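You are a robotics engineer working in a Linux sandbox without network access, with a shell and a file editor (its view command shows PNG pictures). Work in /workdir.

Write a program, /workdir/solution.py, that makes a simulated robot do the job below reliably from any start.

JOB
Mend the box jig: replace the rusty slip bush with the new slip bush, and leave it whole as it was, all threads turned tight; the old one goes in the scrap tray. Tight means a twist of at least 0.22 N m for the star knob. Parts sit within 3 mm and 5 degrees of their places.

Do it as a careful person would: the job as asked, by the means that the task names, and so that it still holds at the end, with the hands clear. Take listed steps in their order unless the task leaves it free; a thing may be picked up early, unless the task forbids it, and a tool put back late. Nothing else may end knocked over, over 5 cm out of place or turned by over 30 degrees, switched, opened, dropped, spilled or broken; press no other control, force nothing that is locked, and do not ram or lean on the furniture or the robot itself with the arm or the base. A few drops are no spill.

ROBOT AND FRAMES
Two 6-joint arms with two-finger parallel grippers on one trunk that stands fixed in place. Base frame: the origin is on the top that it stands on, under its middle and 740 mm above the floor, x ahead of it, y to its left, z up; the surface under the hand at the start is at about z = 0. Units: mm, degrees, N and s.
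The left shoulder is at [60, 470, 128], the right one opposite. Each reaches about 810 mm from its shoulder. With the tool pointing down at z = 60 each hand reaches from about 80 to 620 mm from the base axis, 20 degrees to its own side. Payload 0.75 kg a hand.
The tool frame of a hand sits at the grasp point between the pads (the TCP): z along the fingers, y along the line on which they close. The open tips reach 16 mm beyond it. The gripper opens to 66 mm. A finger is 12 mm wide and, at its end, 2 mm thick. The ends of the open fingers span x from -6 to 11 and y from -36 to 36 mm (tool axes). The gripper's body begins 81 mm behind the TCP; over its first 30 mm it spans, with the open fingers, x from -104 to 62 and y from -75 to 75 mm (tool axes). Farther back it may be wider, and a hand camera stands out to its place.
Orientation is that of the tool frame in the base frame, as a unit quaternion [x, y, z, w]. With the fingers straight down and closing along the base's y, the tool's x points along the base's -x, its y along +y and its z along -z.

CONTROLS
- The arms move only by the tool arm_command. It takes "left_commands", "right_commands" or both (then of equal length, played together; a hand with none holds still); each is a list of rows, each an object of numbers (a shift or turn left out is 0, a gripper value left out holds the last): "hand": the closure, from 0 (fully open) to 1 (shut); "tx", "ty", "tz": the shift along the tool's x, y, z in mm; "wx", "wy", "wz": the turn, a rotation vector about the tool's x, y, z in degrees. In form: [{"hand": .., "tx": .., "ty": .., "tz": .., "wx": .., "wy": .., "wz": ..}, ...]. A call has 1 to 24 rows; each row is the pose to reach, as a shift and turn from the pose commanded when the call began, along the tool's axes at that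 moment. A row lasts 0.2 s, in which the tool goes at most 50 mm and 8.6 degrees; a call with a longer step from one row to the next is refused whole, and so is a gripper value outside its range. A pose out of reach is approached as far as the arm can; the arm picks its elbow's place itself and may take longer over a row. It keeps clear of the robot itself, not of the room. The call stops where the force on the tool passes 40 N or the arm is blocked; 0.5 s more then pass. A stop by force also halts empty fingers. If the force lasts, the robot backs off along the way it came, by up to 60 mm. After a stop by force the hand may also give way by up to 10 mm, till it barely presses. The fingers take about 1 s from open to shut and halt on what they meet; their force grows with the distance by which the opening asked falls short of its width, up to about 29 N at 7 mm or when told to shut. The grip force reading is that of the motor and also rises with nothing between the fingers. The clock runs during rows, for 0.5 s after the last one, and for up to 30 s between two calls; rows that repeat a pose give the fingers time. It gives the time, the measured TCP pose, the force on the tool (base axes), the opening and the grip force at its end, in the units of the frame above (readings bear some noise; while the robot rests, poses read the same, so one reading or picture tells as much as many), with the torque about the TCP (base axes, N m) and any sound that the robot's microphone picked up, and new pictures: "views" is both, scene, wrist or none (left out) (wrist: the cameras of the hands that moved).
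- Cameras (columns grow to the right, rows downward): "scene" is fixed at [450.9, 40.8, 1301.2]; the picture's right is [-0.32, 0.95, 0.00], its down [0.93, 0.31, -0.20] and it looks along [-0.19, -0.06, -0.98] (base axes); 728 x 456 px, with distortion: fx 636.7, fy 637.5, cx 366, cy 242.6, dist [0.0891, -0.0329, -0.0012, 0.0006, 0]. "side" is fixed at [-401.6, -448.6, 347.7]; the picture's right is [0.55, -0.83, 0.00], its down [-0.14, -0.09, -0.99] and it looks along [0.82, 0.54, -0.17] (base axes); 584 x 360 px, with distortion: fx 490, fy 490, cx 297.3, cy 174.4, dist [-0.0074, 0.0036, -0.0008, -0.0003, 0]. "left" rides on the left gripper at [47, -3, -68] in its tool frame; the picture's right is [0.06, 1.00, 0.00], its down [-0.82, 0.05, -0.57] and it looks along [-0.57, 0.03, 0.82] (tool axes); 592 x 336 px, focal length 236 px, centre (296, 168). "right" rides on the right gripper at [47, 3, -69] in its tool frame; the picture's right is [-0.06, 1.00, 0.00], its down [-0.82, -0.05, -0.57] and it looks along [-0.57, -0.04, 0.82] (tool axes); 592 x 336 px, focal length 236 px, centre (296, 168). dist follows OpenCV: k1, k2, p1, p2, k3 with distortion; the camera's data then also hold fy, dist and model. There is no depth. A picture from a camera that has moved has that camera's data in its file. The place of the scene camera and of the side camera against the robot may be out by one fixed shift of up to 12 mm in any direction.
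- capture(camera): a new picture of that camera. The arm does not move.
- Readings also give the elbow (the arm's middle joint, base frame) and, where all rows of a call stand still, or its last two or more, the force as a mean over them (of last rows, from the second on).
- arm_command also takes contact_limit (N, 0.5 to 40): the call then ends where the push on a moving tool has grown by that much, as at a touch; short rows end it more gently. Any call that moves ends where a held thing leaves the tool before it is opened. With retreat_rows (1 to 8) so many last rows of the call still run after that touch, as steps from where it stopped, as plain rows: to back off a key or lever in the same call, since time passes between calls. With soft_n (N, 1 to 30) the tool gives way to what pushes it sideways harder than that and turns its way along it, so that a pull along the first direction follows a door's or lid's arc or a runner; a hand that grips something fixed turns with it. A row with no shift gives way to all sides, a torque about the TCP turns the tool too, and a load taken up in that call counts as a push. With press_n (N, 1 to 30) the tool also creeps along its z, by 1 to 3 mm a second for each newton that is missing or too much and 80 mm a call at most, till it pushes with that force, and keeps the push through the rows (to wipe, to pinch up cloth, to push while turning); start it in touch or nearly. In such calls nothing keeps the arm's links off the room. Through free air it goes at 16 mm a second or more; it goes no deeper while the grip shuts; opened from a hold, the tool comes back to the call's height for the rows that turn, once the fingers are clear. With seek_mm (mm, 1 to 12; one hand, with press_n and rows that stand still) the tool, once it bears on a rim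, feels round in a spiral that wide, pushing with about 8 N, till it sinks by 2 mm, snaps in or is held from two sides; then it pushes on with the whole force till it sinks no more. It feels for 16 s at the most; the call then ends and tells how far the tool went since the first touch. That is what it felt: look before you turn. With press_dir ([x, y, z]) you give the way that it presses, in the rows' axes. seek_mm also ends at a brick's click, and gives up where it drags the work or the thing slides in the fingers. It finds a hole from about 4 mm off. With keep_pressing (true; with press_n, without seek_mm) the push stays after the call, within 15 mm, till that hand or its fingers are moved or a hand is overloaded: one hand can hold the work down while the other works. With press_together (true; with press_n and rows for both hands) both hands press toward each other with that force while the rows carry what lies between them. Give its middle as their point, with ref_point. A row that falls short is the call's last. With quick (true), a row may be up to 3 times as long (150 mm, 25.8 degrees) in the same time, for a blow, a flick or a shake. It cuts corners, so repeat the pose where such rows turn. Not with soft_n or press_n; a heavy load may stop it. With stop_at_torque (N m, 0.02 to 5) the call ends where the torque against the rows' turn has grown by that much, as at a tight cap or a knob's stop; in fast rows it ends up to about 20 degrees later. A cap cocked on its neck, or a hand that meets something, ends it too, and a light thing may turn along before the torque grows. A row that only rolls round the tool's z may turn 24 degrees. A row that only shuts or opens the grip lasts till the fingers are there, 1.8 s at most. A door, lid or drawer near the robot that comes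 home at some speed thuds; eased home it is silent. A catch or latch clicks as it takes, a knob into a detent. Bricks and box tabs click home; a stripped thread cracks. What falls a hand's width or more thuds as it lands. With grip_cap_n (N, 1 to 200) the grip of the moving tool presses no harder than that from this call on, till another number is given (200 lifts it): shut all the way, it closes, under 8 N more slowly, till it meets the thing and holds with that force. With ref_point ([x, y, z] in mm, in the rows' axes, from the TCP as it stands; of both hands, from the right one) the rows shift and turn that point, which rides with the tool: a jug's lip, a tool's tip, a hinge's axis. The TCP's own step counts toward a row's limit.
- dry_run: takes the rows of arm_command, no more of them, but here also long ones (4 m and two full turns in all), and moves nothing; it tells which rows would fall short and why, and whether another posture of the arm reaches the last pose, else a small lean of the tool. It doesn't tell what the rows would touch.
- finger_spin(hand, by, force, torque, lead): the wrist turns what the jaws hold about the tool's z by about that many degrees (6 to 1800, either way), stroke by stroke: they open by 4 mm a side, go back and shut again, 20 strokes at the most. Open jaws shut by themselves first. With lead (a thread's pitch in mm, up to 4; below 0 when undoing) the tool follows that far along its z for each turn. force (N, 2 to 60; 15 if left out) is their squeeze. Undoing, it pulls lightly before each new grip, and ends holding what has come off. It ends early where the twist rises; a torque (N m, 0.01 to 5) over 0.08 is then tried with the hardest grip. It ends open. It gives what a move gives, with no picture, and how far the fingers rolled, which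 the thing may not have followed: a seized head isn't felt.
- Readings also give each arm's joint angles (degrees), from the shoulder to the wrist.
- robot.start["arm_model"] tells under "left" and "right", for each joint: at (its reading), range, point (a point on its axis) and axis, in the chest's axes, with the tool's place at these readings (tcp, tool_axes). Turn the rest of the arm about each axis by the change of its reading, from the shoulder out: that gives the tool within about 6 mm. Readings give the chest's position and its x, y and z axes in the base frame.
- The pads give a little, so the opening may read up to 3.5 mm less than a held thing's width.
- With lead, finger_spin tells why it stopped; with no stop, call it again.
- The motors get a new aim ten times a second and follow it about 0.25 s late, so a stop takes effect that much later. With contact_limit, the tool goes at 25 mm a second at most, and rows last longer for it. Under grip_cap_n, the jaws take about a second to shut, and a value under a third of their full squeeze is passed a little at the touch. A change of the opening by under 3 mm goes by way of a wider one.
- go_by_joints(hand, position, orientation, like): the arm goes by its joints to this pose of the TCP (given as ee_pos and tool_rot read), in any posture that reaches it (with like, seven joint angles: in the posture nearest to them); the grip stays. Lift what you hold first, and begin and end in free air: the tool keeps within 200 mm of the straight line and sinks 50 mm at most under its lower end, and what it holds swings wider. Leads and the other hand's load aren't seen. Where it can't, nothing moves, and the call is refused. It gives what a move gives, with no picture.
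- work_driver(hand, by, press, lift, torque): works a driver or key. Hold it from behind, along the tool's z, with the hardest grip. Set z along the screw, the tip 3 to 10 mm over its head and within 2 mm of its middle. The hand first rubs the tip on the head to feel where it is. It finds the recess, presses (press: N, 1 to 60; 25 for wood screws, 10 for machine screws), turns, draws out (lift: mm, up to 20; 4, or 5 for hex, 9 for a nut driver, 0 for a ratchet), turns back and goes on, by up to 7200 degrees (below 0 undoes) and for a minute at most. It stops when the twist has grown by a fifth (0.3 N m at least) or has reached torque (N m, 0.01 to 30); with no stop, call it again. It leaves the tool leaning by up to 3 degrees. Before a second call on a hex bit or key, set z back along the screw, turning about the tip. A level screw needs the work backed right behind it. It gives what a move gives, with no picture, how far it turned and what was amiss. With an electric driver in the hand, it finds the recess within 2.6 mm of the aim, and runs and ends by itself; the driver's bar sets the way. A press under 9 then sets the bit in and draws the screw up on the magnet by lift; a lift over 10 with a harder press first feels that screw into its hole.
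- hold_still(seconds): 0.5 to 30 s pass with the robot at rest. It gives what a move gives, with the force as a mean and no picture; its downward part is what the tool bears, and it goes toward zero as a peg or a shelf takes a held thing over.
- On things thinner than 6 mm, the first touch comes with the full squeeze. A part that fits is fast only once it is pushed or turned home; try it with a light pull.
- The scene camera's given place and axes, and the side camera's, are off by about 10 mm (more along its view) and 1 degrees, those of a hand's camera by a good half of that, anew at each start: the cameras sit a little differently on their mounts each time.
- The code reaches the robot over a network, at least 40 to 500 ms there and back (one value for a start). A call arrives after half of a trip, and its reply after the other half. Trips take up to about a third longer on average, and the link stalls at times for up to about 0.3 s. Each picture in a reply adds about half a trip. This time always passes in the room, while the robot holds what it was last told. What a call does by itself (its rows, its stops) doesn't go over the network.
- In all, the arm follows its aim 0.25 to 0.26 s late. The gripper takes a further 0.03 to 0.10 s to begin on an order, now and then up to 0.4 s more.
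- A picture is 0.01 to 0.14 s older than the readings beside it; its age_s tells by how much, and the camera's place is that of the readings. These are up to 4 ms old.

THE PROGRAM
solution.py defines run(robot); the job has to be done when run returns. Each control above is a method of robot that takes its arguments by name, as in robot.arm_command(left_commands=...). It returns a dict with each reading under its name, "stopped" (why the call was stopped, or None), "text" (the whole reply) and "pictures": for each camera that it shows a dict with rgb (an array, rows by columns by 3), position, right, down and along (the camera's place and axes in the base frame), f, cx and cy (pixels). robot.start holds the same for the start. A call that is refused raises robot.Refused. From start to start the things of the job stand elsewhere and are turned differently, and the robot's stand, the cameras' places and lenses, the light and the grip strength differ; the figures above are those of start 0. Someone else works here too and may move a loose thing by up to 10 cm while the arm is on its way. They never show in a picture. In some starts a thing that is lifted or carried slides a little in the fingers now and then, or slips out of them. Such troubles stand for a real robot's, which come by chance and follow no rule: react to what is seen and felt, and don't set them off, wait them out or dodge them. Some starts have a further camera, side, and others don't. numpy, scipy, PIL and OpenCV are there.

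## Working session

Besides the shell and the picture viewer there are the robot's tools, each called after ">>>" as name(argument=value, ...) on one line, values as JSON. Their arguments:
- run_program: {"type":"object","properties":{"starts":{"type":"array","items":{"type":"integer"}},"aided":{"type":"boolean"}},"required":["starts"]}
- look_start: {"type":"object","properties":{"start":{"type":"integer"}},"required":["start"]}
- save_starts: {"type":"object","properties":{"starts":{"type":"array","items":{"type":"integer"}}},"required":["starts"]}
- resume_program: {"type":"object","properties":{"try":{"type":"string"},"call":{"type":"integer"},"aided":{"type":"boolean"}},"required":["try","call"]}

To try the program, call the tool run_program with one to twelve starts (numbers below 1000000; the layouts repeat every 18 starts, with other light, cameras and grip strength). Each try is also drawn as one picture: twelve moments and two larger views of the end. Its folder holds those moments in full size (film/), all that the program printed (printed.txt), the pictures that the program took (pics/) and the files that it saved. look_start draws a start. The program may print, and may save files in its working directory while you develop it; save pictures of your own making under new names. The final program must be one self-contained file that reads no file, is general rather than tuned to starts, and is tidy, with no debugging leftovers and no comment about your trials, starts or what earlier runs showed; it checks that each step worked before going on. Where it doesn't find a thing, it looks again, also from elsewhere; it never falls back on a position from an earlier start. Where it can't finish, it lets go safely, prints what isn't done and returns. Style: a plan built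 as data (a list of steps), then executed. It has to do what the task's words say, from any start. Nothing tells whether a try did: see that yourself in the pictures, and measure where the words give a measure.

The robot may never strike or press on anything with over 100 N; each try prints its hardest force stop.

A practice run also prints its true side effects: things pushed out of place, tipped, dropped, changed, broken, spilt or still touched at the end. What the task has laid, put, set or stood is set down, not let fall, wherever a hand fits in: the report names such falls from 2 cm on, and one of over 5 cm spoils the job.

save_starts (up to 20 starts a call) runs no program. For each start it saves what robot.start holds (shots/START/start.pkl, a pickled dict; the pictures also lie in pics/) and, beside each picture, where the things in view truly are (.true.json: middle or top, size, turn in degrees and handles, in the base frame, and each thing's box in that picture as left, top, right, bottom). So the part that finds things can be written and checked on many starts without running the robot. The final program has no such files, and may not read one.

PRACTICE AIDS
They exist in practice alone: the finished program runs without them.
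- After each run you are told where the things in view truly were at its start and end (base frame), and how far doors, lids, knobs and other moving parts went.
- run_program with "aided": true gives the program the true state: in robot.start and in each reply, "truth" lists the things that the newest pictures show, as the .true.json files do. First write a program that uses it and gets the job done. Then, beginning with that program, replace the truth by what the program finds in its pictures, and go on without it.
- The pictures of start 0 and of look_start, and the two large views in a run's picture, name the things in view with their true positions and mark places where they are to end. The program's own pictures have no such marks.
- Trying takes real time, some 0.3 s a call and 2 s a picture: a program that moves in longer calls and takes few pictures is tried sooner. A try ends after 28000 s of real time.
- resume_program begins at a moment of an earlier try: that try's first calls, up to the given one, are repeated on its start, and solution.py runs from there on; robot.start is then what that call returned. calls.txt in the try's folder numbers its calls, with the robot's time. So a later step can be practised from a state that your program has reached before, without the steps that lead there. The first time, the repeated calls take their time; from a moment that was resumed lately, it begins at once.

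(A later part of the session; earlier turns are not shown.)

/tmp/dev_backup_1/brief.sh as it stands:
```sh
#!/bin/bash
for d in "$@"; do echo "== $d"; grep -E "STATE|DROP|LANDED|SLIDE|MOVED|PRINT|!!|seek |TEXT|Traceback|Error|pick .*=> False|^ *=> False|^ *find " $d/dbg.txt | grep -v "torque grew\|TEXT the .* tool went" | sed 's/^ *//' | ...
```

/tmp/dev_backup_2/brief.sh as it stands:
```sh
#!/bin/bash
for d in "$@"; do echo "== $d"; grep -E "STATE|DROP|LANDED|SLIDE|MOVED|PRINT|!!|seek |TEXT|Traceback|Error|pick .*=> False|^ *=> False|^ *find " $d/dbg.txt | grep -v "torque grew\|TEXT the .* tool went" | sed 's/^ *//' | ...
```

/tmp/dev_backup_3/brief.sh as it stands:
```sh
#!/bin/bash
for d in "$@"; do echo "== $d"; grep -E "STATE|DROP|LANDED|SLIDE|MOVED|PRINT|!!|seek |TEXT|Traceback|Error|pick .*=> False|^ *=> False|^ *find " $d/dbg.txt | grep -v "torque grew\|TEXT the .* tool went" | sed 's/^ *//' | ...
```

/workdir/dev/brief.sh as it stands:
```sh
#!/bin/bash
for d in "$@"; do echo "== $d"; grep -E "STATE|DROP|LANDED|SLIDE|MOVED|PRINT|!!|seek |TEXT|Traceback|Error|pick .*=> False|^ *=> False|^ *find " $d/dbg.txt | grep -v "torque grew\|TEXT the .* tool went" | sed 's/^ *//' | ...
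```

>>> run_program(starts=[48,49,50,51,52,53,54,55,56,57,58,59], aided=true)

```text
start 48: the program ran to its end; ended at 534 s after 238 calls; force stops 0; side effects: none; picture: runs/020_start48/film.png
truly, at the start (base frame, mm): slip bush middle [322.0, -48.0, 62.0], turned -90.0 degrees; slip bush middle [322.0, -88.0, 62.0], turned -90.0 degrees; new slip bush middle [411.0, -108.0, 18.0], turned 159.0 degrees; slip bush middle [322.0, -192.0, 62.0], turned -90.0 degrees; keeper bar middle [322.0, -120.0, 85.0], turned -90.0 degrees; star knob middle [322.0, -120.0, 102.0], turned -90.0 degrees; rusty slip bush middle [322.0, -152.0, 62.0], turned -90.0 degrees; scrap tray top [292.0, 150.0, 4.0], turned -90.0 degrees; scrap tray middle [292.0, 150.0, 18.0], turned -90.0 degrees; leaflet middle [566.0, -139.0, 133.0], turned -92.0 degrees
truly, at the end (base frame, mm): slip bush middle [322.0, -48.0, 62.0], turned -90.0 degrees; slip bush middle [322.0, -88.0, 62.0], turned -90.0 degrees; new slip bush middle [322.0, -152.0, 62.0], turned 129.0 degrees; slip bush middle [322.0, -192.0, 62.0], turned -90.0 degrees; keeper bar middle [322.0, -120.0, 85.0], turned -90.0 degrees; star knob middle [322.0, -120.0, 102.0], turned -179.0 degrees; rusty slip bush middle [293.0, 154.0, 22.0], turned -147.0 degrees; scrap tray top [292.0, 150.0, 4.0], turned -90.0 degrees; dust cap middle [304.0, 535.0, 9.0], turned 0.0 degrees; dust cap middle [366.0, 535.0, 9.0], turned 0.0 degrees; dust cap middle [242.0, 535.0, 9.0], turned 0.0 degrees; dust cap middle [428.0, 535.0, 9.0], turned 0.0 degrees; cream clamp block middle [423.0, 644.0, 8.0], turned -90.0 degrees
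The jig is mended.

start 49: the program ran to its end; ended at 537 s after 241 calls; force stops 0; side effects: none; picture: runs/020_start49/film.png
truly, at the start (base frame, mm): slip bush middle [222.0, 52.0, 62.0], turned -90.0 degrees; slip bush middle [222.0, 12.0, 62.0], turned -90.0 degrees; new slip bush middle [315.0, -90.0, 18.0], turned 22.0 degrees; slip bush middle [222.0, -92.0, 62.0], turned -90.0 degrees; keeper bar middle [222.0, -20.0, 85.0], turned -90.0 degrees; star knob middle [222.0, -20.0, 102.0], turned -90.0 degrees; rusty slip bush middle [222.0, -52.0, 62.0], turned -90.0 degrees; scrap tray top [192.0, 250.0, 4.0], turned -90.0 degrees; leaflet middle [471.0, -26.0, 133.0], turned -86.0 degrees; scrap tray middle [192.0, 250.0, 18.0], turned -90.0 degrees
truly, at the end (base frame, mm): slip bush middle [222.0, 52.0, 62.0], turned -90.0 degrees; slip bush middle [222.0, 12.0, 62.0], turned -90.0 degrees; new slip bush middle [222.0, -52.0, 62.0], turned -1.0 degrees; slip bush middle [222.0, -92.0, 62.0], turned -90.0 degrees; keeper bar middle [222.0, -20.0, 85.0], turned -90.0 degrees; star knob middle [222.0, -20.0, 102.0], turned 37.0 degrees; rusty slip bush middle [193.0, 250.0, 22.0], turned -75.0 degrees; scrap tray top [192.0, 250.0, 4.0], turned -90.0 degrees; dust cap middle [328.0, 635.0, 9.0], turned 0.0 degrees; dust cap middle [266.0, 635.0, 9.0], turned 0.0 degrees; dust cap middle [204.0, 635.0, 9.0], turned 0.0 degrees; dust cap middle [142.0, 635.0, 9.0], turned 0.0 degrees; cream clamp block middle [323.0, 744.0, 8.0], turned -90.0 degrees; scrap tray middle [192.0, 250.0, 18.0], turned -90.0 degrees; cream clamp block middle [157.0, 744.0, 8.0], turned -90.0 degrees; brown clamp block middle [323.0,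 798.0, 12.0], turned -90.0 degrees
The jig is mended.

start 50: the program ran to its end; ended at 504 s after 240 calls; force stops 0; side effects: none; picture: runs/020_start50/film.png
truly, at the start (base frame, mm): slip bush middle [322.0, 102.0, 62.0], turned -90.0 degrees; slip bush middle [322.0, 62.0, 62.0], turned -90.0 degrees; new slip bush middle [405.0, -54.0, 18.0], turned -126.0 degrees; slip bush middle [322.0, -42.0, 62.0], turned -90.0 degrees; keeper bar middle [322.0, 30.0, 85.0], turned -90.0 degrees; star knob middle [322.0, 30.0, 102.0], turned -90.0 degrees; rusty slip bush middle [322.0, -2.0, 62.0], turned -90.0 degrees; scrap tray top [292.0, 300.0, 4.0], turned -90.0 degrees; scrap tray middle [292.0, 300.0, 18.0], turned -90.0 degrees; leaflet middle [583.0, 90.0, 133.0], turned -89.0 degrees
truly, at the end (base frame, mm): slip bush middle [322.0, 102.0, 62.0], turned -90.0 degrees; slip bush middle [322.0, 62.0, 62.0], turned -90.0 degrees; new slip bush middle [322.0, -2.0, 62.0], turned 62.0 degrees; slip bush middle [322.0, -42.0, 62.0], turned -90.0 degrees; keeper bar middle [321.0, 31.0, 85.0], turned -90.0 degrees; star knob middle [322.0, 30.0, 102.0], turned 92.0 degrees; rusty slip bush middle [294.0, 298.0, 22.0], turned -59.0 degrees; scrap tray top [292.0, 300.0, 4.0], turned -90.0 degrees; dust cap middle [304.0, 685.0, 9.0], turned 0.0 degrees; dust cap middle [366.0, 685.0, 9.0], turned 0.0 degrees; dust cap middle [242.0, 685.0, 9.0], turned 0.0 degrees; dust cap middle [428.0, 685.0, 9.0], turned 0.0 degrees; scrap tray middle [292.0, 300.0, 18.0], turned -90.0 degrees; cream clamp block middle [257.0, 794.0, 8.0], turned -90.0 degrees; cream clamp block middle [423.0, 794.0, 8.0], turned -90.0 degrees;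 brown clamp block middle [257.0, 848.0, 12.0], turned -90.0 degrees
The jig is mended.

start 51: the program ran to its end; ended at 575 s after 253 calls; force stops 0; side effects: none; picture: runs/020_start51/film.png
truly, at the start (base frame, mm): slip bush middle [172.0, 52.0, 62.0], turned -90.0 degrees; slip bush middle [172.0, 12.0, 62.0], turned -90.0 degrees; new slip bush middle [244.0, -161.0, 18.0], turned 90.0 degrees; slip bush middle [172.0, -92.0, 62.0], turned -90.0 degrees; keeper bar middle [172.0, -20.0, 85.0], turned -90.0 degrees; star knob middle [172.0, -20.0, 102.0], turned -90.0 degrees; rusty slip bush middle [172.0, -52.0, 62.0], turned -90.0 degrees; scrap tray top [142.0, 250.0, 4.0], turned -90.0 degrees; leaflet middle [388.0, -35.0, 133.0], turned -94.0 degrees; scrap tray middle [142.0, 250.0, 18.0], turned -90.0 degrees
truly, at the end (base frame, mm): slip bush middle [172.0, 52.0, 62.0], turned -90.0 degrees; slip bush middle [172.0, 12.0, 62.0], turned -90.0 degrees; new slip bush middle [172.0, -52.0, 62.0], turned -5.0 degrees; slip bush middle [172.0, -92.0, 62.0], turned -90.0 degrees; keeper bar middle [172.0, -20.0, 85.0], turned -90.0 degrees; star knob middle [172.0, -20.0, 102.0], turned -38.0 degrees; rusty slip bush middle [141.0, 250.0, 22.0], turned -75.0 degrees; scrap tray top [142.0, 250.0, 4.0], turned -90.0 degrees; dust cap middle [278.0, 635.0, 9.0], turned 0.0 degrees; dust cap middle [216.0, 635.0, 9.0], turned 0.0 degrees; cream clamp block middle [273.0, 744.0, 8.0], turned -90.0 degrees; brown clamp block middle [273.0, 798.0, 12.0], turned -90.0 degrees; scrap tray middle [142.0, 250.0, 18.0], turned -90.0 degrees; cream clamp block middle [107.0, 744.0, 8.0], turned -90.0 degrees; black clamp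 block middle [273.0, 852.0, 9.0], turned -90.0 degrees
The jig is mended.

start 52: the program ran to its end; ended at 580 s after 257 calls; force stops 0; side effects: none; picture: runs/020_start52/film.png
truly, at the start (base frame, mm): slip bush middle [172.0, 52.0, 62.0], turned -90.0 degrees; slip bush middle [172.0, 12.0, 62.0], turned -90.0 degrees; new slip bush middle [213.0, -180.0, 18.0], turned -112.0 degrees; slip bush middle [172.0, -92.0, 62.0], turned -90.0 degrees; keeper bar middle [172.0, -20.0, 85.0], turned -90.0 degrees; star knob middle [172.0, -20.0, 102.0], turned -90.0 degrees; rusty slip bush middle [172.0, -52.0, 62.0], turned -90.0 degrees; scrap tray top [142.0, 250.0, 4.0], turned -90.0 degrees; leaflet middle [386.0, 13.0, 133.0], turned -86.0 degrees; scrap tray middle [142.0, 250.0, 18.0], turned -90.0 degrees
truly, at the end (base frame, mm): slip bush middle [172.0, 52.0, 62.0], turned -90.0 degrees; slip bush middle [172.0, 12.0, 62.0], turned -90.0 degrees; new slip bush middle [172.0, -52.0, 62.0], turned -122.0 degrees; slip bush middle [172.0, -92.0, 62.0], turned -90.0 degrees; keeper bar middle [172.0, -20.0, 85.0], turned -90.0 degrees; star knob middle [172.0, -20.0, 102.0], turned 36.0 degrees; rusty slip bush middle [142.0, 250.0, 22.0], turned -75.0 degrees; scrap tray top [142.0, 250.0, 4.0], turned -90.0 degrees; dust cap middle [278.0, 635.0, 9.0], turned 0.0 degrees; dust cap middle [216.0, 635.0, 9.0], turned 0.0 degrees; cream clamp block middle [273.0, 744.0, 8.0], turned -90.0 degrees; brown clamp block middle [273.0, 798.0, 12.0], turned -90.0 degrees; scrap tray middle [142.0, 250.0, 18.0], turned -90.0 degrees; cream clamp block middle [107.0, 744.0, 8.0], turned -90.0 degrees
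The jig is mended.

start 53: the program ran to its end; ended at 717 s after 369 calls; force stops 0; side effects: none; picture: runs/020_start53/film.png
truly, at the start (base frame, mm): slip bush middle [322.0, -48.0, 62.0], turned -90.0 degrees; slip bush middle [322.0, -88.0, 62.0], turned -90.0 degrees; new slip bush middle [399.0, -104.0, 18.0], turned -27.0 degrees; slip bush middle [322.0, -192.0, 62.0], turned -90.0 degrees; keeper bar middle [322.0, -120.0, 85.0], turned -90.0 degrees; star knob middle [322.0, -120.0, 102.0], turned -90.0 degrees; rusty slip bush middle [322.0, -152.0, 62.0], turned -90.0 degrees; scrap tray top [292.0, 150.0, 4.0], turned -90.0 degrees; scrap tray middle [292.0, 150.0, 18.0], turned -90.0 degrees; leaflet middle [561.0, -231.0, 133.0], turned -92.0 degrees
truly, at the end (base frame, mm): slip bush middle [322.0, -48.0, 62.0], turned -90.0 degrees; slip bush middle [322.0, -88.0, 62.0], turned -90.0 degrees; new slip bush middle [322.0, -152.0, 62.0], turned 65.0 degrees; slip bush middle [322.0, -192.0, 62.0], turned -90.0 degrees; keeper bar middle [322.0, -120.0, 85.0], turned -90.0 degrees; star knob middle [322.0, -120.0, 102.0], turned 110.0 degrees; rusty slip bush middle [278.0, 188.0, 22.0], turned -104.0 degrees; scrap tray top [292.0, 151.0, 4.0], turned -90.0 degrees; dust cap middle [304.0, 535.0, 9.0], turned 0.0 degrees; dust cap middle [366.0, 535.0, 9.0], turned 0.0 degrees; dust cap middle [242.0, 535.0, 9.0], turned 0.0 degrees; dust cap middle [428.0, 535.0, 9.0], turned 0.0 degrees; cream clamp block middle [257.0, 644.0, 8.0], turned -90.0 degrees; cream clamp block middle [423.0, 644.0, 8.0], turned -90.0 degrees; brown clamp block middle [257.0, 698.0, 12.0], turned -90.0 degrees; brown clamp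 block middle [423.0, 698.0, 12.0], turned -90.0 degrees
The jig is mended.

start 54: the program ran to its end; ended at 609 s after 251 calls; force stops 0; side effects: none; picture: runs/020_start54/film.png
truly, at the start (base frame, mm): slip bush middle [322.0, -48.0, 62.0], turned -90.0 degrees; slip bush middle [322.0, -88.0, 62.0], turned -90.0 degrees; new slip bush middle [251.0, -80.0, 18.0], turned -9.0 degrees; slip bush middle [322.0, -192.0, 62.0], turned -90.0 degrees; keeper bar middle [322.0, -120.0, 85.0], turned -90.0 degrees; star knob middle [322.0, -120.0, 102.0], turned -90.0 degrees; rusty slip bush middle [322.0, -152.0, 62.0], turned -90.0 degrees; scrap tray top [292.0, 150.0, 4.0], turned -90.0 degrees; scrap tray middle [292.0, 150.0, 18.0], turned -90.0 degrees; leaflet middle [515.0, -175.0, 133.0], turned -104.0 degrees
truly, at the end (base frame, mm): slip bush middle [322.0, -48.0, 62.0], turned -90.0 degrees; slip bush middle [322.0, -88.0, 62.0], turned -90.0 degrees; new slip bush middle [322.0, -152.0, 62.0], turned 28.0 degrees; slip bush middle [322.0, -192.0, 62.0], turned -90.0 degrees; keeper bar middle [322.0, -120.0, 85.0], turned -90.0 degrees; star knob middle [322.0, -120.0, 102.0], turned 176.0 degrees; rusty slip bush middle [276.0, 187.0, 22.0], turned -61.0 degrees; scrap tray top [292.0, 151.0, 4.0], turned -90.0 degrees; dust cap middle [304.0, 535.0, 9.0], turned 0.0 degrees; dust cap middle [366.0, 535.0, 9.0], turned 0.0 degrees; dust cap middle [242.0, 535.0, 9.0], turned 0.0 degrees; dust cap middle [428.0, 535.0, 9.0], turned 0.0 degrees; cream clamp block middle [257.0, 644.0, 8.0], turned -90.0 degrees; cream clamp block middle [423.0, 644.0, 8.0], turned -90.0 degrees; brown clamp block middle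 [257.0, 698.0, 12.0], turned -90.0 degrees; brown clamp block middle [423.0, 698.0, 12.0], turned -90.0 degrees
Trying to put the keeper bar back: the keeper bar has slipped out of the fingers.
The jig is mended.

start 55: the program ran to its end; ended at 533 s after 236 calls; force stops 0; side effects: none; picture: runs/020_start55/film.png
truly, at the start (base frame, mm): slip bush middle [222.0, 102.0, 62.0], turned -90.0 degrees; slip bush middle [222.0, 62.0, 62.0], turned -90.0 degrees; new slip bush middle [148.0, -261.0, 18.0], turned 105.0 degrees; slip bush middle [222.0, -42.0, 62.0], turned -90.0 degrees; keeper bar middle [222.0, 30.0, 85.0], turned -90.0 degrees; star knob middle [222.0, 30.0, 102.0], turned -90.0 degrees; rusty slip bush middle [222.0, -2.0, 62.0], turned -90.0 degrees; scrap tray top [192.0, 300.0, 4.0], turned -90.0 degrees; leaflet middle [450.0, -80.0, 133.0], turned -98.0 degrees; scrap tray middle [192.0, 300.0, 18.0], turned -90.0 degrees
truly, at the end (base frame, mm): slip bush middle [222.0, 102.0, 62.0], turned -90.0 degrees; slip bush middle [222.0, 62.0, 62.0], turned -90.0 degrees; new slip bush middle [222.0, -2.0, 62.0], turned 100.0 degrees; slip bush middle [222.0, -42.0, 62.0], turned -90.0 degrees; keeper bar middle [221.0, 29.0, 85.0], turned -90.0 degrees; star knob middle [222.0, 30.0, 102.0], turned -39.0 degrees; rusty slip bush middle [193.0, 299.0, 22.0], turned -73.0 degrees; scrap tray top [192.0, 300.0, 4.0], turned -90.0 degrees; dust cap middle [328.0, 685.0, 9.0], turned 0.0 degrees; dust cap middle [266.0, 685.0, 9.0], turned 0.0 degrees; dust cap middle [204.0, 685.0, 9.0], turned 0.0 degrees; scrap tray middle [192.0, 300.0, 18.0], turned -90.0 degrees; dust cap middle [142.0, 685.0,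 9.0], turned 0.0 degrees; cream clamp block middle [323.0, 794.0, 8.0], turned -90.0 degrees; cream clamp block middle [157.0, 794.0, 8.0], turned -90.0 degrees; brown clamp block middle [323.0, 848.0, 12.0], turned -90.0 degrees
The jig is mended.

start 56: the program ran to its end; ended at 555 s after 260 calls; force stops 0; side effects: none; picture: runs/020_start56/film.png
truly, at the start (base frame, mm): slip bush middle [222.0, 2.0, 62.0], turned -90.0 degrees; slip bush middle [222.0, -38.0, 62.0], turned -90.0 degrees; new slip bush middle [215.0, -360.0, 18.0], turned 78.0 degrees; slip bush middle [222.0, -142.0, 62.0], turned -90.0 degrees; keeper bar middle [222.0, -70.0, 85.0], turned -90.0 degrees; star knob middle [222.0, -70.0, 102.0], turned -90.0 degrees; rusty slip bush middle [222.0, -102.0, 62.0], turned -90.0 degrees; scrap tray top [192.0, 200.0, 4.0], turned -90.0 degrees; leaflet middle [433.0, -165.0, 133.0], turned -75.0 degrees; scrap tray middle [192.0, 200.0, 18.0], turned -90.0 degrees
truly, at the end (base frame, mm): slip bush middle [222.0, 2.0, 62.0], turned -90.0 degrees; slip bush middle [222.0, -38.0, 62.0], turned -90.0 degrees; new slip bush middle [222.0, -102.0, 62.0], turned 109.0 degrees; slip bush middle [222.0, -142.0, 62.0], turned -90.0 degrees; keeper bar middle [221.0, -70.0, 85.0], turned -90.0 degrees; star knob middle [222.0, -70.0, 102.0], turned -114.0 degrees; rusty slip bush middle [191.0, 201.0, 22.0], turned -150.0 degrees; scrap tray top [192.0, 200.0, 4.0], turned -90.0 degrees; scrap tray middle [192.0, 200.0, 18.0], turned -90.0 degrees
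The jig is mended.

start 57: the program ran to its end; ended at 575 s after 257 calls; force stops 0; side effects: none; picture: runs/020_start57/film.png
truly, at the start (base frame, mm): slip bush middle [322.0, -48.0, 62.0], turned -90.0 degrees; slip bush middle [322.0, -88.0, 62.0], turned -90.0 degrees; new slip bush middle [303.0, -440.0, 12.0], turned 1.0 degrees; slip bush middle [322.0, -192.0, 62.0], turned -90.0 degrees; keeper bar middle [322.0, -120.0, 85.0], turned -90.0 degrees; star knob middle [322.0, -120.0, 102.0], turned -90.0 degrees; rusty slip bush middle [322.0, -152.0, 62.0], turned -90.0 degrees; scrap tray top [292.0, 150.0, 4.0], turned -90.0 degrees; dust cap middle [366.0, 535.0, 9.0], turned 0.0 degrees; dust cap middle [428.0, 535.0, 9.0], turned 0.0 degrees; dust cap middle [304.0, 535.0, 9.0], turned 0.0 degrees; dust cap middle [242.0, 535.0, 9.0], turned 0.0 degrees; cream clamp block middle [423.0, 644.0, 8.0], turned -90.0 degrees; cream clamp block middle [257.0, 644.0, 8.0], turned -90.0 degrees; brown clamp block middle [423.0, 698.0, 12.0], turned -90.0 degrees; brown clamp block middle [257.0, 698.0, 12.0], turned -90.0 degrees
truly, at the end (base frame, mm): slip bush middle [322.0, -48.0, 62.0], turned -90.0 degrees; slip bush middle [322.0, -88.0, 62.0], turned -90.0 degrees; new slip bush middle [322.0, -152.0, 62.0], turned -22.0 degrees; slip bush middle [322.0, -192.0, 62.0], turned -90.0 degrees; keeper bar middle [323.0, -121.0, 85.0], turned -90.0 degrees; star knob middle [322.0, -120.0, 102.0], turned 102.0 degrees; rusty slip bush middle [292.0, 155.0, 22.0], turned -150.0 degrees; scrap tray top [292.0, 150.0, 4.0], turned -90.0 degrees; dust cap middle [304.0, 535.0, 9.0], turned 0.0 degrees; dust cap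 middle [366.0, 535.0, 9.0], turned 0.0 degrees; dust cap middle [242.0, 535.0, 9.0], turned 0.0 degrees; dust cap middle [428.0, 535.0, 9.0], turned 0.0 degrees; cream clamp block middle [257.0, 644.0, 8.0], turned -90.0 degrees; cream clamp block middle [423.0, 644.0, 8.0], turned -90.0 degrees; brown clamp block middle [257.0, 698.0, 12.0], turned -90.0 degrees; brown clamp block middle [423.0, 698.0, 12.0], turned -90.0 degrees
The jig is mended.

start 58: the program ran to its end; ended at 550 s after 239 calls; force stops 0; side effects: none; picture: runs/020_start58/film.png
truly, at the start (base frame, mm): slip bush middle [322.0, 52.0, 62.0], turned -90.0 degrees; slip bush middle [322.0, 12.0, 62.0], turned -90.0 degrees; new slip bush middle [212.0, -228.0, 18.0], turned 19.0 degrees; slip bush middle [322.0, -92.0, 62.0], turned -90.0 degrees; keeper bar middle [322.0, -20.0, 85.0], turned -90.0 degrees; star knob middle [322.0, -20.0, 102.0], turned -90.0 degrees; rusty slip bush middle [322.0, -52.0, 62.0], turned -90.0 degrees; scrap tray top [292.0, 250.0, 4.0], turned -90.0 degrees; leaflet middle [535.0, 26.0, 133.0], turned -75.0 degrees; scrap tray middle [292.0, 250.0, 18.0], turned -90.0 degrees
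truly, at the end (base frame, mm): slip bush middle [322.0, 52.0, 62.0], turned -90.0 degrees; slip bush middle [322.0, 12.0, 62.0], turned -90.0 degrees; new slip bush middle [322.0, -52.0, 62.0], turned 15.0 degrees; slip bush middle [322.0, -92.0, 62.0], turned -90.0 degrees; keeper bar middle [322.0, -21.0, 85.0], turned -90.0 degrees; star knob middle [322.0, -20.0, 102.0], turned 103.0 degrees; rusty slip bush middle [295.0, 245.0, 22.0], turned -61.0 degrees; scrap tray top [292.0, 250.0, 4.0], turned -90.0 degrees; scrap tray middle [292.0, 250.0, 18.0], turned -90.0 degrees
The jig is mended.

start 59: the program ran to its end; ended at 536 s after 253 calls; force stops 0; side effects: none; picture: runs/020_start59/film.png
truly, at the start (base frame, mm): slip bush middle [272.0, 2.0, 62.0], turned -90.0 degrees; slip bush middle [272.0, -38.0, 62.0], turned -90.0 degrees; new slip bush middle [285.0, -215.0, 18.0], turned 98.0 degrees; slip bush middle [272.0, -142.0, 62.0], turned -90.0 degrees; keeper bar middle [272.0, -70.0, 85.0], turned -90.0 degrees; star knob middle [272.0, -70.0, 102.0], turned -90.0 degrees; rusty slip bush middle [272.0, -102.0, 62.0], turned -90.0 degrees; scrap tray top [242.0, 200.0, 4.0], turned -90.0 degrees; scrap tray middle [242.0, 200.0, 18.0], turned -90.0 degrees; leaflet middle [526.0, -80.0, 133.0], turned -91.0 degrees
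truly, at the end (base frame, mm): slip bush middle [272.0, 2.0, 62.0], turned -90.0 degrees; slip bush middle [272.0, -38.0, 62.0], turned -90.0 degrees; new slip bush middle [272.0, -102.0, 62.0], turned 71.0 degrees; slip bush middle [272.0, -142.0, 62.0], turned -90.0 degrees; keeper bar middle [271.0, -70.0, 85.0], turned -90.0 degrees; star knob middle [272.0, -70.0, 102.0], turned 178.0 degrees; rusty slip bush middle [226.0, 168.0, 22.0], turned -150.0 degrees; scrap tray top [242.0, 200.0, 4.0], turned -90.0 degrees; dust cap middle [316.0, 585.0, 9.0], turned 0.0 degrees; cream clamp block middle [373.0, 694.0, 8.0], turned -90.0 degrees; scrap tray middle [242.0, 200.0, 18.0], turned -90.0 degrees
The jig is mended.
```

```bash
cd /workdir; dev/brief.sh runs/020_start53 runs/020_start54; grep -c . runs/020_*/dbg.txt; grep -H "MOVED\|SLIDE\|=> False" runs/020_*/dbg.txt | cut -c1-200
```

```text
== runs/020_start53
STATE 0 after call 0 real 0 cpu 0 clock 0.0
STATE 1 after call 5 real 12 cpu 3 clock 7.8
find new slip bush 
STATE 2 after call 12 real 59 cpu 15 clock 25.1
MOVED star knob [  0.   0. 110.] -> [  1.   0. 115.] tilt 1 call 67
STATE 3 after call 69 real 195 cpu 18 clock 160.2
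STATE 4 after call 77 real 208 cpu 19 clock 171.9
STATE 5 after call 92 real 234 cpu 21 clock 197.4
STATE 6 after call 95 real 240 cpu 22 clock 203.7
MOVED rusty slip bush [-45. 307.  27.] -> [-44. 308.  22.] tilt 0 call 113
STATE 7 after call 116 real 283 cpu 29 clock 235.7
MOVED new slip bush [77. 16. 18.] -> [104.  95.  12.] tilt 90 call 121
=> False
STATE 8 after call 272 real 560 cpu 62 clock 504.5
STATE 9 after call 292 real 594 cpu 64 clock 533.2
STATE 10 after call 311 real 628 cpu 66 clock 566.4
STATE 11 after call 367 real 753 cpu 69 clock 712.3
PRINT The jig is mended.
== runs/020_start54
STATE 0 after call 0 real 0 cpu 0 clock 0.0
STATE 1 after call 5 real 15 cpu 3 clock 9.5
find new slip bush 
STATE 2 after call 12 real 62 cpu 11 clock 29.1
MOVED star knob [  0.   0. 110.] -> [ -1.  -1. 114.] tilt 1 call 67
STATE 3 after call 69 real 204 cpu 14 clock 183.4
STATE 4 after call 77 real 222 cpu 15 clock 198.1
STATE 5 after call 92 real 259 cpu 18 clock 229.3
STATE 6 after call 96 real 266 cpu 18 clock 239.8
STATE 7 after call 115 real 312 cpu 24 clock 278.7
STATE 8 after call 135 real 355 cpu 29 clock 320.6
TEXT stopped in row 9 (right hand): the held thing left the tool; the commanded pose is now the measured one
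!! lift_out Trouble('the keeper bar has slipped out of the fingers')
!! pick Trouble('the keeper bar has slipped out of the fingers')
!! fetch Trouble('the keeper bar has slipped out of the fingers')
!! fit Trouble('the keeper bar has slipped out of the fingers')
PRINT Trying to put the keeper bar back: the keeper bar has slipped out of the fingers.
STATE 8 after call 147 real 374 cpu 30 clock 345.5
find keeper bar 
STATE 9 after call 172 real 424 cpu 37 clock 394.4
STATE 10 after call 191 real 463 cpu 40 clock 439.5
STATE 11 after call 249 real 621 cpu 42 clock 602.8
PRINT The jig is mended.
runs/020_start48/dbg.txt:503
runs/020_start49/dbg.txt:523
runs/020_start50/dbg.txt:503
runs/020_start51/dbg.txt:537
runs/020_start52/dbg.txt:533
runs/020_start53/dbg.txt:805
runs/020_start54/dbg.txt:536
runs/020_start55/dbg.txt:512
runs/020_start56/dbg.txt:546
runs/020_start57/dbg.txt:537
runs/020_start58/dbg.txt:511
runs/020_start59/dbg.txt:516
runs/020_start48/dbg.txt:  MOVED star knob [  0.   0. 110.] -> [  0.  -1. 115.] tilt 1 call 63
runs/020_start48/dbg.txt:      SLIDE? rusty slip bush [-2.64 -0.73 15.12] -> [-4.48 -0.59 16.85] tilt 3 -> 3
runs/020_start48/dbg.txt:        MOVED new slip bush [89. 12. 18.] -> [96. 60. 18.] tilt 1 call 116
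runs/020_start48/dbg.txt:    => False
runs/020_start49/dbg.txt:  MOVED star knob [  0.   0. 110.] -> [  0.  -1. 116.] tilt 0 call 69
runs/020_start49/dbg.txt:    SLIDE? new slip bush [ 2.14  1.56 23.96] -> [ 2.69 -0.23 21.58] tilt 1 -> 1
runs/020_start50/dbg.txt:  MOVED star knob [  0.   0. 110.] -> [ -1.   1. 114.] tilt 1 call 72
runs/020_start51/dbg.txt:  MOVED star knob [  0.   0. 111.] -> [  0.   1. 117.] tilt 1 call 73
runs/020_start52/dbg.txt:  MOVED star knob [  0.   0. 111.] -> [  0.   0. 119.] tilt 0 call 74
runs/020_start53/dbg.txt:  MOVED star knob [  0.   0. 110.] -> [  1.   0. 115.] tilt 1 call 67
runs/020_start53/dbg.txt:      MOVED rusty slip bush [-45. 307.  27.] -> [-44. 308.  22.] tilt 0 call 113
runs/020_start53/dbg.txt:      MOVED new slip bush [77. 16. 18.] -> [104.  95.  12.] tilt 90 call 121
runs/020_start53/dbg.txt:    => False
runs/020_start54/dbg.txt:  MOVED star knob [  0.   0. 110.] -> [ -1.  -1. 114.] tilt 1 call 67
runs/020_start55/dbg.txt:  MOVED star knob [  0.   0. 110.] -> [  0.   1. 116.] tilt 1 call 68
runs/020_start56/dbg.txt:  => False [ 275.3   62.2   12.1 -127.6   90. ] TRUE ([-7.0, -290.0, 18.0], 78.0, 0)
runs/020_start56/dbg.txt:  => False [268.6  -8.5  12.   95.6  90. ] TRUE ([-7.0, -290.0, 18.0], 78.0, 0)
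runs/020_start56/dbg.txt:  => False [ 229.4  109.5   12.  -176.8   90. ] TRUE ([-7.0, -290.0, 18.0], 78.0, 0)
runs/020_start56/dbg.txt:  => False [76.  31.6 11.9  6.4 90. ] TRUE ([-7.0, -290.0, 18.0], 78.0, 0)
runs/020_start56/dbg.txt:  MOVED star knob [  0.   0. 110.] -> [  0.  -1. 115.] tilt 0 call 88
runs/020_start57/dbg.txt:  MOVED star knob [  0.   0. 110.] -> [  0.  -1. 115.] tilt 0 call 69
runs/020_start58/dbg.txt:  MOVED star knob [  0.   0. 110.] -> [ -1.   1. 118.] tilt 0 call 67
runs/020_start59/dbg.txt:  => False [ 207.7 -635.8   12.1   23.3   90.1] TRUE ([13.0, -145.0, 18.0], 98.0, 0)
runs/020_start59/dbg.txt:  MOVED star knob [  0.   0. 110.] -> [  1.   0. 114.] tilt 1 call 74
```

```bash
cd /workdir; awk '/STATE 7/{c=1} /STATE 8/{c=0} c' runs/020_start53/dbg.txt | grep -vE "^ *(learn|fit look|pic |=> True$)" | sed -E 's/^ *//; s/ +/ /g; s/\[ /[/g' | cut -c1-170 | head -150
```

```text
STATE 7 after call 116 real 283 cpu 29 clock 235.7
fit new slip bush 
fetch new slip bush _ 36 
choose new slip bush ([-0. -32. 44. 0. 0.]) 36 => 34.4 right tool v[76.2 21. 50.3 68.8 0.2]
pick new slip bush v[-311.1 85.8 40.5 1.6 0. ] [75.3 18.3 9.8 68.8 0.2] False 
set_fingers 66.00 => #117 r v[-43.3 300.9 96.5 -88.8 38.6] op 65.7 F[0.8, 0.9, -2.2] Tz -0.03
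travel v[76.2 21. 115.3 68.8 0.2] 
move v[74. 101. 115.3 68.8 0.2] v[76.2 21. 115.3 68.8 0.2] pace=35 => #119 r v[77. 21.8 114.7 68.9 0.2] op 65.7 F[3.9, 4.4, 0.2] Tz -0.02
sight new slip bush 
track new slip bush (0.58,[76.1 14.2 9.5 28.8 0.3])
=> True [76.1 14.2 9.5 28.8 0.3] TRUE ([77.0, 16.0, 18.0], -27.0, 0)
MOVED new slip bush [77. 16. 18.] -> [104. 95. 12.] tilt 90 call 121
set_fingers 39 => #121 r v[77.1 21.1 113.9 68.9 0.2] op 38.6 F[4.3, 5.1, 0.2] Tz 0.02
move v[77.1 16.8 74. 68.8 0.3] pace=12.00 => #122 r v[77.4 17.4 72.7 68.9 0.1] op 38.6 F[0.7, 2.0, 3.4] Tz 0.04
sight new slip bush 
track new slip bush (0.00,[72.4 22.3 9.7 27.2 0.2])
search new slip bush ((0.55,[98.1 78.2 11.3 68.8 89.7]),(0.15,[168.1 106.6 12. -135.9 90. ]))
=> True [98.1 78.2 11.3 68.8 89.7] TRUE ([104.0, 95.0, 12.0], -20.0, 90)
=> False
choose new slip bush ([135.5 212.4 0. 1.6 0. ],[170.7 243.4 0. 1.6 0. ],[139.6 281.6 0. 1.6 0. ],[109.6 172.7 0. 1.6 0. ]..) 48.00 => 27.1 left tool v[109.8 110.5 16.5 70
travel v[19.8 -404.9 288.1 11.6 0. ] right 
move v[19.8 -404.9 288.1 11.6 0. ] pace=35 => #124 r v[20.3 -404.4 286.3 11.7 0.1] op 38.6 F[-3.5, 0.0, -2.1] Tz -0.01
find_mount => True
travel v[-60.6 91.4 230. -66.1 0. ] 
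move v[-60.6 91.4 230. -66.1 0. ] pace=35 => #126 l v[-59.6 89.5 227.7 -66.4 0.3] op 66.0 F[-4.1, 9.1, -4.5] Tz 0.0
pick new slip bush v[-319.2 85.6 34.4 1.6 57. ] [98.1 78.2 11.3 68.8 89.7] False 
set_fingers 66.00 => #128 l v[-67.6 120.5 229.9 -66.4 4. ] op 66.0 F[-3.8, 7.0, -4.0] Tz -0.04
travel v[109.8 110.5 81.5 70.1 32.7] 
move v[109.8 110.5 81.5 70.1 32.7] pace=35 => #130 l v[110.1 110.8 79.5 70. 32.6] op 66.0 F[1.7, -0.9, 2.3] Tz -0.03
sight new slip bush 
track new slip bush (0.82,[97.8 77.3 11.4 70.1 90. ])
=> True [97.8 77.3 11.4 70.1 90. ] TRUE ([104.0, 95.0, 12.0], -20.0, 90)
set_fingers 39 => #132 l v[110.7 108. 76.4 70.2 32.5] op 38.9 F[2.3, -1.5, 1.3] Tz -0.07
move v[109.5 109.6 40.4 70.1 33. ] pace=12.00 => #133 l v[109.1 110.1 38.9 70.5 32.7] op 38.9 F[2.3, -1.9, 1.0] Tz -0.07
sight new slip bush 
track new slip bush (0.82,[98.4 76. 11.4 70.1 90. ])
=> True [98.4 76. 11.4 70.1 90. ] TRUE ([104.0, 95.0, 12.0], -20.0, 90)
move v[110.1 108.3 16.4 70.1 33. ] pace=12.00 => #135 l v[110.5 109.1 14.7 70.3 32.8] op 38.9 F[-1.1, 2.1, 0.7] Tz 0.03
set_fingers 0 => #136 l v[110.8 109.2 14.6 70.2 33. ] op 22.8 F[0.8, 0.8, 6.1] Tz -0.05
lift_out new slip bush v[-317.3 85.2 35.4 1.8 57. ] 
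move v[110.8 109.2 46.6 70.2 33. ] pace=4 free=False contact_limit=30 => #137 l v[111.1 110.7 46.9 70.2 32.5] op 22.8 F[0.2, -0.4, -3.2] Tz 0.07
see_grip 
fit see_grip (0.74, 64)
=> held [27.48 -0.06 20.57 0.16 56.69 -0.17] at [99.5 78.5 44.3 78.5 89.2] TRUE ([105.0, 96.0, 44.0], -20.0, 90)
set_down ([135.5 212.4 0. 1.6 0. ],[170.7 243.4 0. 1.6 0. ],[139.6 281.6 0. 1.6 0. ],[109.6 172.7 0. 1.6 0. ]..) 
carry_over ([135.5 212.4 0. 1.6 0. ],[170.7 243.4 0. 1.6 0. ],[139.6 281.6 0. 1.6 0. ],[109.6 172.7 0. 1.6 0. ]..) 35 
travel v[168.6 243.3 69.3 1.2 56.7] 
move v[168.6 243.3 69.3 1.2 56.7] pace=25 => #139 l v[168.5 240.2 71.5 2.3 56.6] op 22.8 F[2.4, -3.9, -2.7] Tz 0.11
see_grip 
fit see_grip (0.74, 70)
=> held [26.53 -0.03 21. -0.03 54.13 -0.14] at [171.4 240. 37.8 1.9 2.5] TRUE ([171.0, 238.0, 55.0], -99.0, 2)
lower [170.7 243.4 0. 1.6 0. ] 
move v[169.2 243.4 41.8 1.4 54.1] pace=10 free=True => #141 l v[168.6 242.8 40.1 2. 54. ] op 22.8 F[1.8, -0.9, 0.6] Tz 0.08
move v[169.2 243.4 30.8 1.4 54.1] pace=2.50 free=False => #142 l v[169.6 242.4 34.9 1.7 54.3] op 22.8 F[-1.9, 0.7, 5.5] Tz 0.12
move v[169.2 243.4 26.8 1.4 54.1] pace=2.50 free=False => #143 l v[170.8 242.1 34.6 1.7 54.7] op 22.8 F[-1.9, 0.0, 7.6] Tz 0.13
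let_go 45 
set_fingers 36.80 => #145 l v[170.4 242.5 33.9 2. 54.4] op 36.6 F[-0.2, 0.0, -1.1] Tz -0.02
move v[170.4 242.5 78.9 2. 54.4] pace=10 => #146 l v[170.4 243.2 82.3 2.8 54.2] op 36.6 F[0.2, 0.6, -2.6] Tz -0.08
sight new slip bush 
track new slip bush (0.61,[170.9 242.2 0.5 3.5 0.3])
=> True [170.9 242.2 0.5 3.5 0.3] TRUE ([172.0, 239.0, 18.0], -99.0, 0)
choose new slip bush ([-0. -32. 44. 0. 0.]) 36 => None
choose new slip bush ([135.5 212.4 0. 1.6 0. ],[-191.2 197.2 0. 1.6 0. ],[143.3 257.7 0. 1.6 0. ],[83.6 -182.2 0. 1.6 0. ]..) 48.00 => 38.5 left tool v[171.7 241.2 36.4 -
pick new slip bush v[-312.8 85.8 35.9 1.6 12. ] [170.9 242.2 0.5 -41.5 0.3] False 
set_fingers 66.00 => #148 l v[170.5 243. 84. 2.9 54.4] op 65.7 F[1.1, -1.3, -1.7] Tz -0.02
travel v[171.7 241.2 101.4 -41.5 12.1] 
move v[171.7 241.2 101.4 -41.5 12.1] pace=35 => #149 l v[171.3 241.1 99.7 -41.4 12.1] op 65.7 F[-4.9, 4.9, -1.6] Tz 0.02
sight new slip bush 
track new slip bush (0.68,[169.7 241.1 1.5 1.6 0.5])
=> True [169.7 241.1 1.5 1.6 0.5] TRUE ([172.0, 239.0, 18.0], -99.0, 0)
set_fingers 39 => #151 l v[171.8 241.1 100. -41.3 12.1] op 38.6 F[-4.0, 3.5, -1.4] Tz -0.01
move v[170.3 240.4 61.5 -41.4 12.4] pace=12.00 => #152 l v[170.4 240.9 60.7 -41.5 12.4] op 38.6 F[2.0, -0.8, 2.0] Tz 0.02
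sight new slip bush 
track new slip bush (0.63,[169.7 241.2 1.4 3.1 0.5])
=> True [169.7 241.2 1.4 3.1 0.5] TRUE ([172.0, 239.0, 18.0], -99.0, 0)
move v[170.4 240.4 37.4 -41.9 12.4] pace=12.00 => #154 l v[170.3 240.7 36.4 -41.8 12.2] op 38.6 F[1.3, -1.1, 2.1] Tz -0.03
set_fingers 0 => #155 l v[170.2 240.9 35.6 -41.7 12.2] op 22.8 F[0.2, -0.6, 6.0] Tz 0.01
lift_out new slip bush v[-313.3 86. 34.2 1.8 11.8] 
move v[170.2 240.9 67.6 -41.7 12.2] pace=4 free=False contact_limit=30 => #156 l v[170.3 242.3 66.3 -42. 11.9] op 22.8 F[-0.7, -0.4, -3.2] Tz -0.03
see_grip 
fit see_grip (0.79, 97)
=> held [6.29 -0.16 35.29 0.2 11.03 0.21] at [171. 241.4 30.5 -42.2 0.9] TRUE ([172.0, 241.0, 49.0], -99.0, 1)
set_down ([135.5 212.4 0. 1.6 0. ],[-191.2 197.2 0. 1.6 0. ],[143.3 257.7 0. 1.6 0. ],[83.6 -182.2 0. 1.6 0. ]..) 
carry_over ([135.5 212.4 0. 1.6 0. ],[-191.2 197.2 0. 1.6 0. ],[143.3 257.7 0. 1.6 0. ],[83.6 -182.2 0. 1.6 0. ]..) 35 
travel v[135.1 212.9 70.8 -43.2 11. ] 
move v[135.1 212.9 70.8 -43.2 11. ] pace=25 => #158 l v[133.3 213.4 70.4 -43.2 10.7] op 22.8 F[5.2, -5.2, -0.8] Tz 0.0
see_grip 
fit see_grip (0.75, 89)
=> held [7.31 -0.14 34.49 0.26 11.94 0.19] at [132.8 214. 35.1 -43.4 1.3] TRUE ([135.0, 213.0, 53.0], -101.0, 1)
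lower [135.5 212.4 0. -43.4 0. ] 
move v[135.5 212.4 43.3 -43.2 11.9] pace=10 free=True => #160 l v[134.1 213.5 42.8 -43.2 11.8] op 22.8 F[0.6, -1.8, 0.0] Tz 0.0
move v[135.5 212.4 32.3 -43.2 11.9] pace=2.50 free=False => #161 l v[136.3 212.2 35.5 -43.1 12.2] op 22.8 F[-0.6, 0.0, 7.5] Tz 0.01
let_go 45 
set_fingers 36.80 => #163 l v[136. 211.9 36. -42.9 12.2] op 36.6 F[-2.3, 2.3, -1.5] Tz -0.01
move v[136. 211.9 81. -42.9 12.2] pace=10 => #164 l v[136.2 211.6 81.5 -43.1 12.1] op 36.6 F[0.0, 0.2, -3.4] Tz 0.0
sight new slip bush 
track new slip bush (0.66,[135.8 212.7 0.7 -42.4 0.3])
=> True [135.8 212.7 0.7 -42.4 0.3] TRUE ([137.0, 211.0, 18.0], -100.0, 0)
choose new slip bush ([-0. -32. 44. 0. 0.]) 36 => None
choose new slip bush ([135.5 212.4 0. 1.6 0. ],[-191.2 197.2 0. 1.6 0. ],[143.3 257.7 0. 1.6 0. ],[83.6 -182.2 0. 1.6 0. ]..) 48.00 => 38.0 left tool v[136.3 215.6 36.2 7
pick new slip bush v[-311.1 85.8 35.5 1.6 0. ] [135.8 212.7 0.7 77.6 0.3] False 
set_fingers 66.00 => #166 l v[137.3 211.4 84. -43.3 12.4] op 65.7 F[1.5, -1.3, -1.0] Tz -0.02
travel v[136.3 215.6 101.2 77.6 0.3] 
move v[136.3 215.6 101.2 77.6 0.3] pace=35 => #167 l v[137. 216.4 99.6 77.7 0.2] op 65.7 F[-5.8, 6.3, -1.8] Tz -0.03
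sight new slip bush 
track new slip bush (0.72,[135.3 211.3 2. -43.5 0.3])
=> True [135.3 211.3 2. -43.5 0.3] TRUE ([137.0, 211.0, 18.0], -100.0, 0)
set_fingers 39 => #169 l v[137.5 216.1 100.3 77.8 0.4] op 38.6 F[-6.2, 5.7, -1.6] Tz -0.01
move v[135.8 214.1 61.5 77.5 0.3] pace=12.00 => #170 l v[136.7 214.2 61.1 77.8 0.3] op 38.6 F[0.3, 0.9, 1.3] Tz 0.03
sight new slip bush 
track new slip bush (0.66,[136. 210.9 1.8 -42.2 0.4])
=> True [136. 210.9 1.8 -42.2 0.4] TRUE ([137.0, 211.0, 18.0], -100.0, 0)
move v[136.6 213.6 37.3 77.8 0.4] pace=12.00 => #172 l v[137.8 213.2 36.7 77.8 0.2] op 38.6 F[1.7, -1.3, 1.0] Tz 0.05
move v[136.6 213.6 37.3 77.8 0.4] pace=12.00 => #173 l v[137.5 214.5 35.8 77.8 0.8] op 38.6 F[-3.0, 2.0, 0.3] Tz 0.01
move v[136.6 213.6 37.3 77.8 0.4] pace=12.00 => #174 l v[136.8 213.1 36.4 77.9 0.3] op 38.6 F[7.9, -5.8, -0.7] Tz 0.02
set_fingers 0 => #175 l v[136.5 212.6 36.7 77.9 0.1] op 22.8 F[5.5, -5.3, 1.0] Tz 0.01
lift_out new slip bush v[-312. 85.7 34.9 1.7 0.3] 
move v[136.5 212.6 68.7 77.9 0.1] pace=4 free=False contact_limit=30 => #176 l v[136.1 211.6 66.9 77.9 0.3] op 22.8 F[0.4, -1.0, -2.6] Tz 0.0
see_grip 
fit see_grip (0.76, 84)
=> held [1.24 0.04 35.28 -0.01 -1.15 0.1 ] at [135.6 210.5 31.6 77.7 1.2] TRUE ([137.0, 210.0, 48.0], -100.0, 0)
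set_down ([135.5 212.4 0. 1.6 0. ],[-191.2 197.2 0. 1.6 0. ],[143.3 257.7 0. 1.6 0. ],[83.6 -182.2 0. 1.6 0. ]..) 
carry_over ([135.5 212.4 0. 1.6 0. ],[-191.2 197.2 0. 1.6 0. ],[143.3 257.7 0. 1.6 0. ],[83.6 -182.2 0. 1.6 0. ]..) 35 
travel v[134.5 214.1 70.2 121.7 1.1] 
move v[134.5 214.1 70.2 121.7 1.1] pace=25 => #178 l v[134.5 214.1 69. 121.7 1.2] op 22.8 F[5.8, -6.4, -0.3] Tz 0.0
see_grip 
fit see_grip (0.84, 93)
=> held [1.22 0.07 35.16 -0.21 -1.33 0.13] at [135.3 212.3 33.8 121.6 0.5] TRUE ([136.0, 213.0, 51.0], -57.0, 2)
lower [135.5 212.4 0. 121.6 0. ] 
move v[134.4 214.1 43.1 121.7 1.3] pace=10 free=True => #180 l v[134. 214.6 43.5 121.7 1.2] op 22.8 F[-0.5, 0.3, 0.2] Tz 0.04
move v[134.4 214.1 32.1 121.7 1.3] pace=2.50 free=False => #181 l v[135.3 213.4 36.3 121.6 1.6] op 22.8 F[1.1, -0.9, 12.1] Tz 0.03
let_go 45 
set_fingers 36.80 => #183 l v[135.4 212.9 37.6 121.7 1.7] op 37.0 F[-3.2, 3.4, -1.6] Tz 0.01
move v[135.4 212.9 82.6 121.7 1.7] pace=10 => #184 l v[134.8 212.8 81.9 121.7 1.6] op 37.0 F[-0.8, 0.4, -3.1] Tz 0.02
sight new slip bush 
track new slip bush (0.65,[135.6 212. 0.3 117.6 0.2])
=> True [135.6 212. 0.3 117.6 0.2] TRUE ([137.0, 212.0, 18.0], -56.0, 0)
choose new slip bush ([-0. -32. 44. 0. 0.]) 36 => None
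choose new slip bush ([135.5 212.4 0. 1.6 0. ],[-191.2 197.2 0. 1.6 0. ],[143.3 257.7 0. 1.6 0. ],[83.6 -182.2 0. 1.6 0. ]..) 48.00 => 37.7 left tool v[132.7 211.3 35.8 -
pick new slip bush v[-311.1 85.8 35.5 1.6 0. ] [135.6 212. 0.3 -167.4 0.2] False 
set_fingers 66.00 => #186 l v[135.6 212.9 83.9 121.6 1.7] op 65.7 F[1.1, -0.5, -2.1] Tz -0.01
travel v[132.7 211.3 100.8 -167.4 0.2] 
move v[132.7 211.3 100.8 -167.4 0.2] pace=35 => #188 l v[132.3 210.4 100.3 -167.6 0.3] op 65.7 F[-1.7, 0.3, 0.3] Tz 0.02
sight new slip bush 
track new slip bush (0.64,[137.6 213.3 0.9 124.8 0.2])
=> True [137.6 213.3 0.9 124.8 0.2] TRUE ([137.0, 212.0, 18.0], -56.0, 0)
set_fingers 39 => #190 l v[134.4 211.6 100.5 -167.9 0.2] op 38.9 F[-1.8, 2.2, -0.7] Tz 0.0
move v[134.8 212.6 60.4 -167.2 0.2] pace=12.00 => #191 l v[135.5 211.3 62.3 -167.3 0.2] op 38.9 F[0.4, -1.8, 2.4] Tz -0.03
sight new slip bush 
track new slip bush (0.68,[138.4 213.5 2. 116.4 0.3])
```

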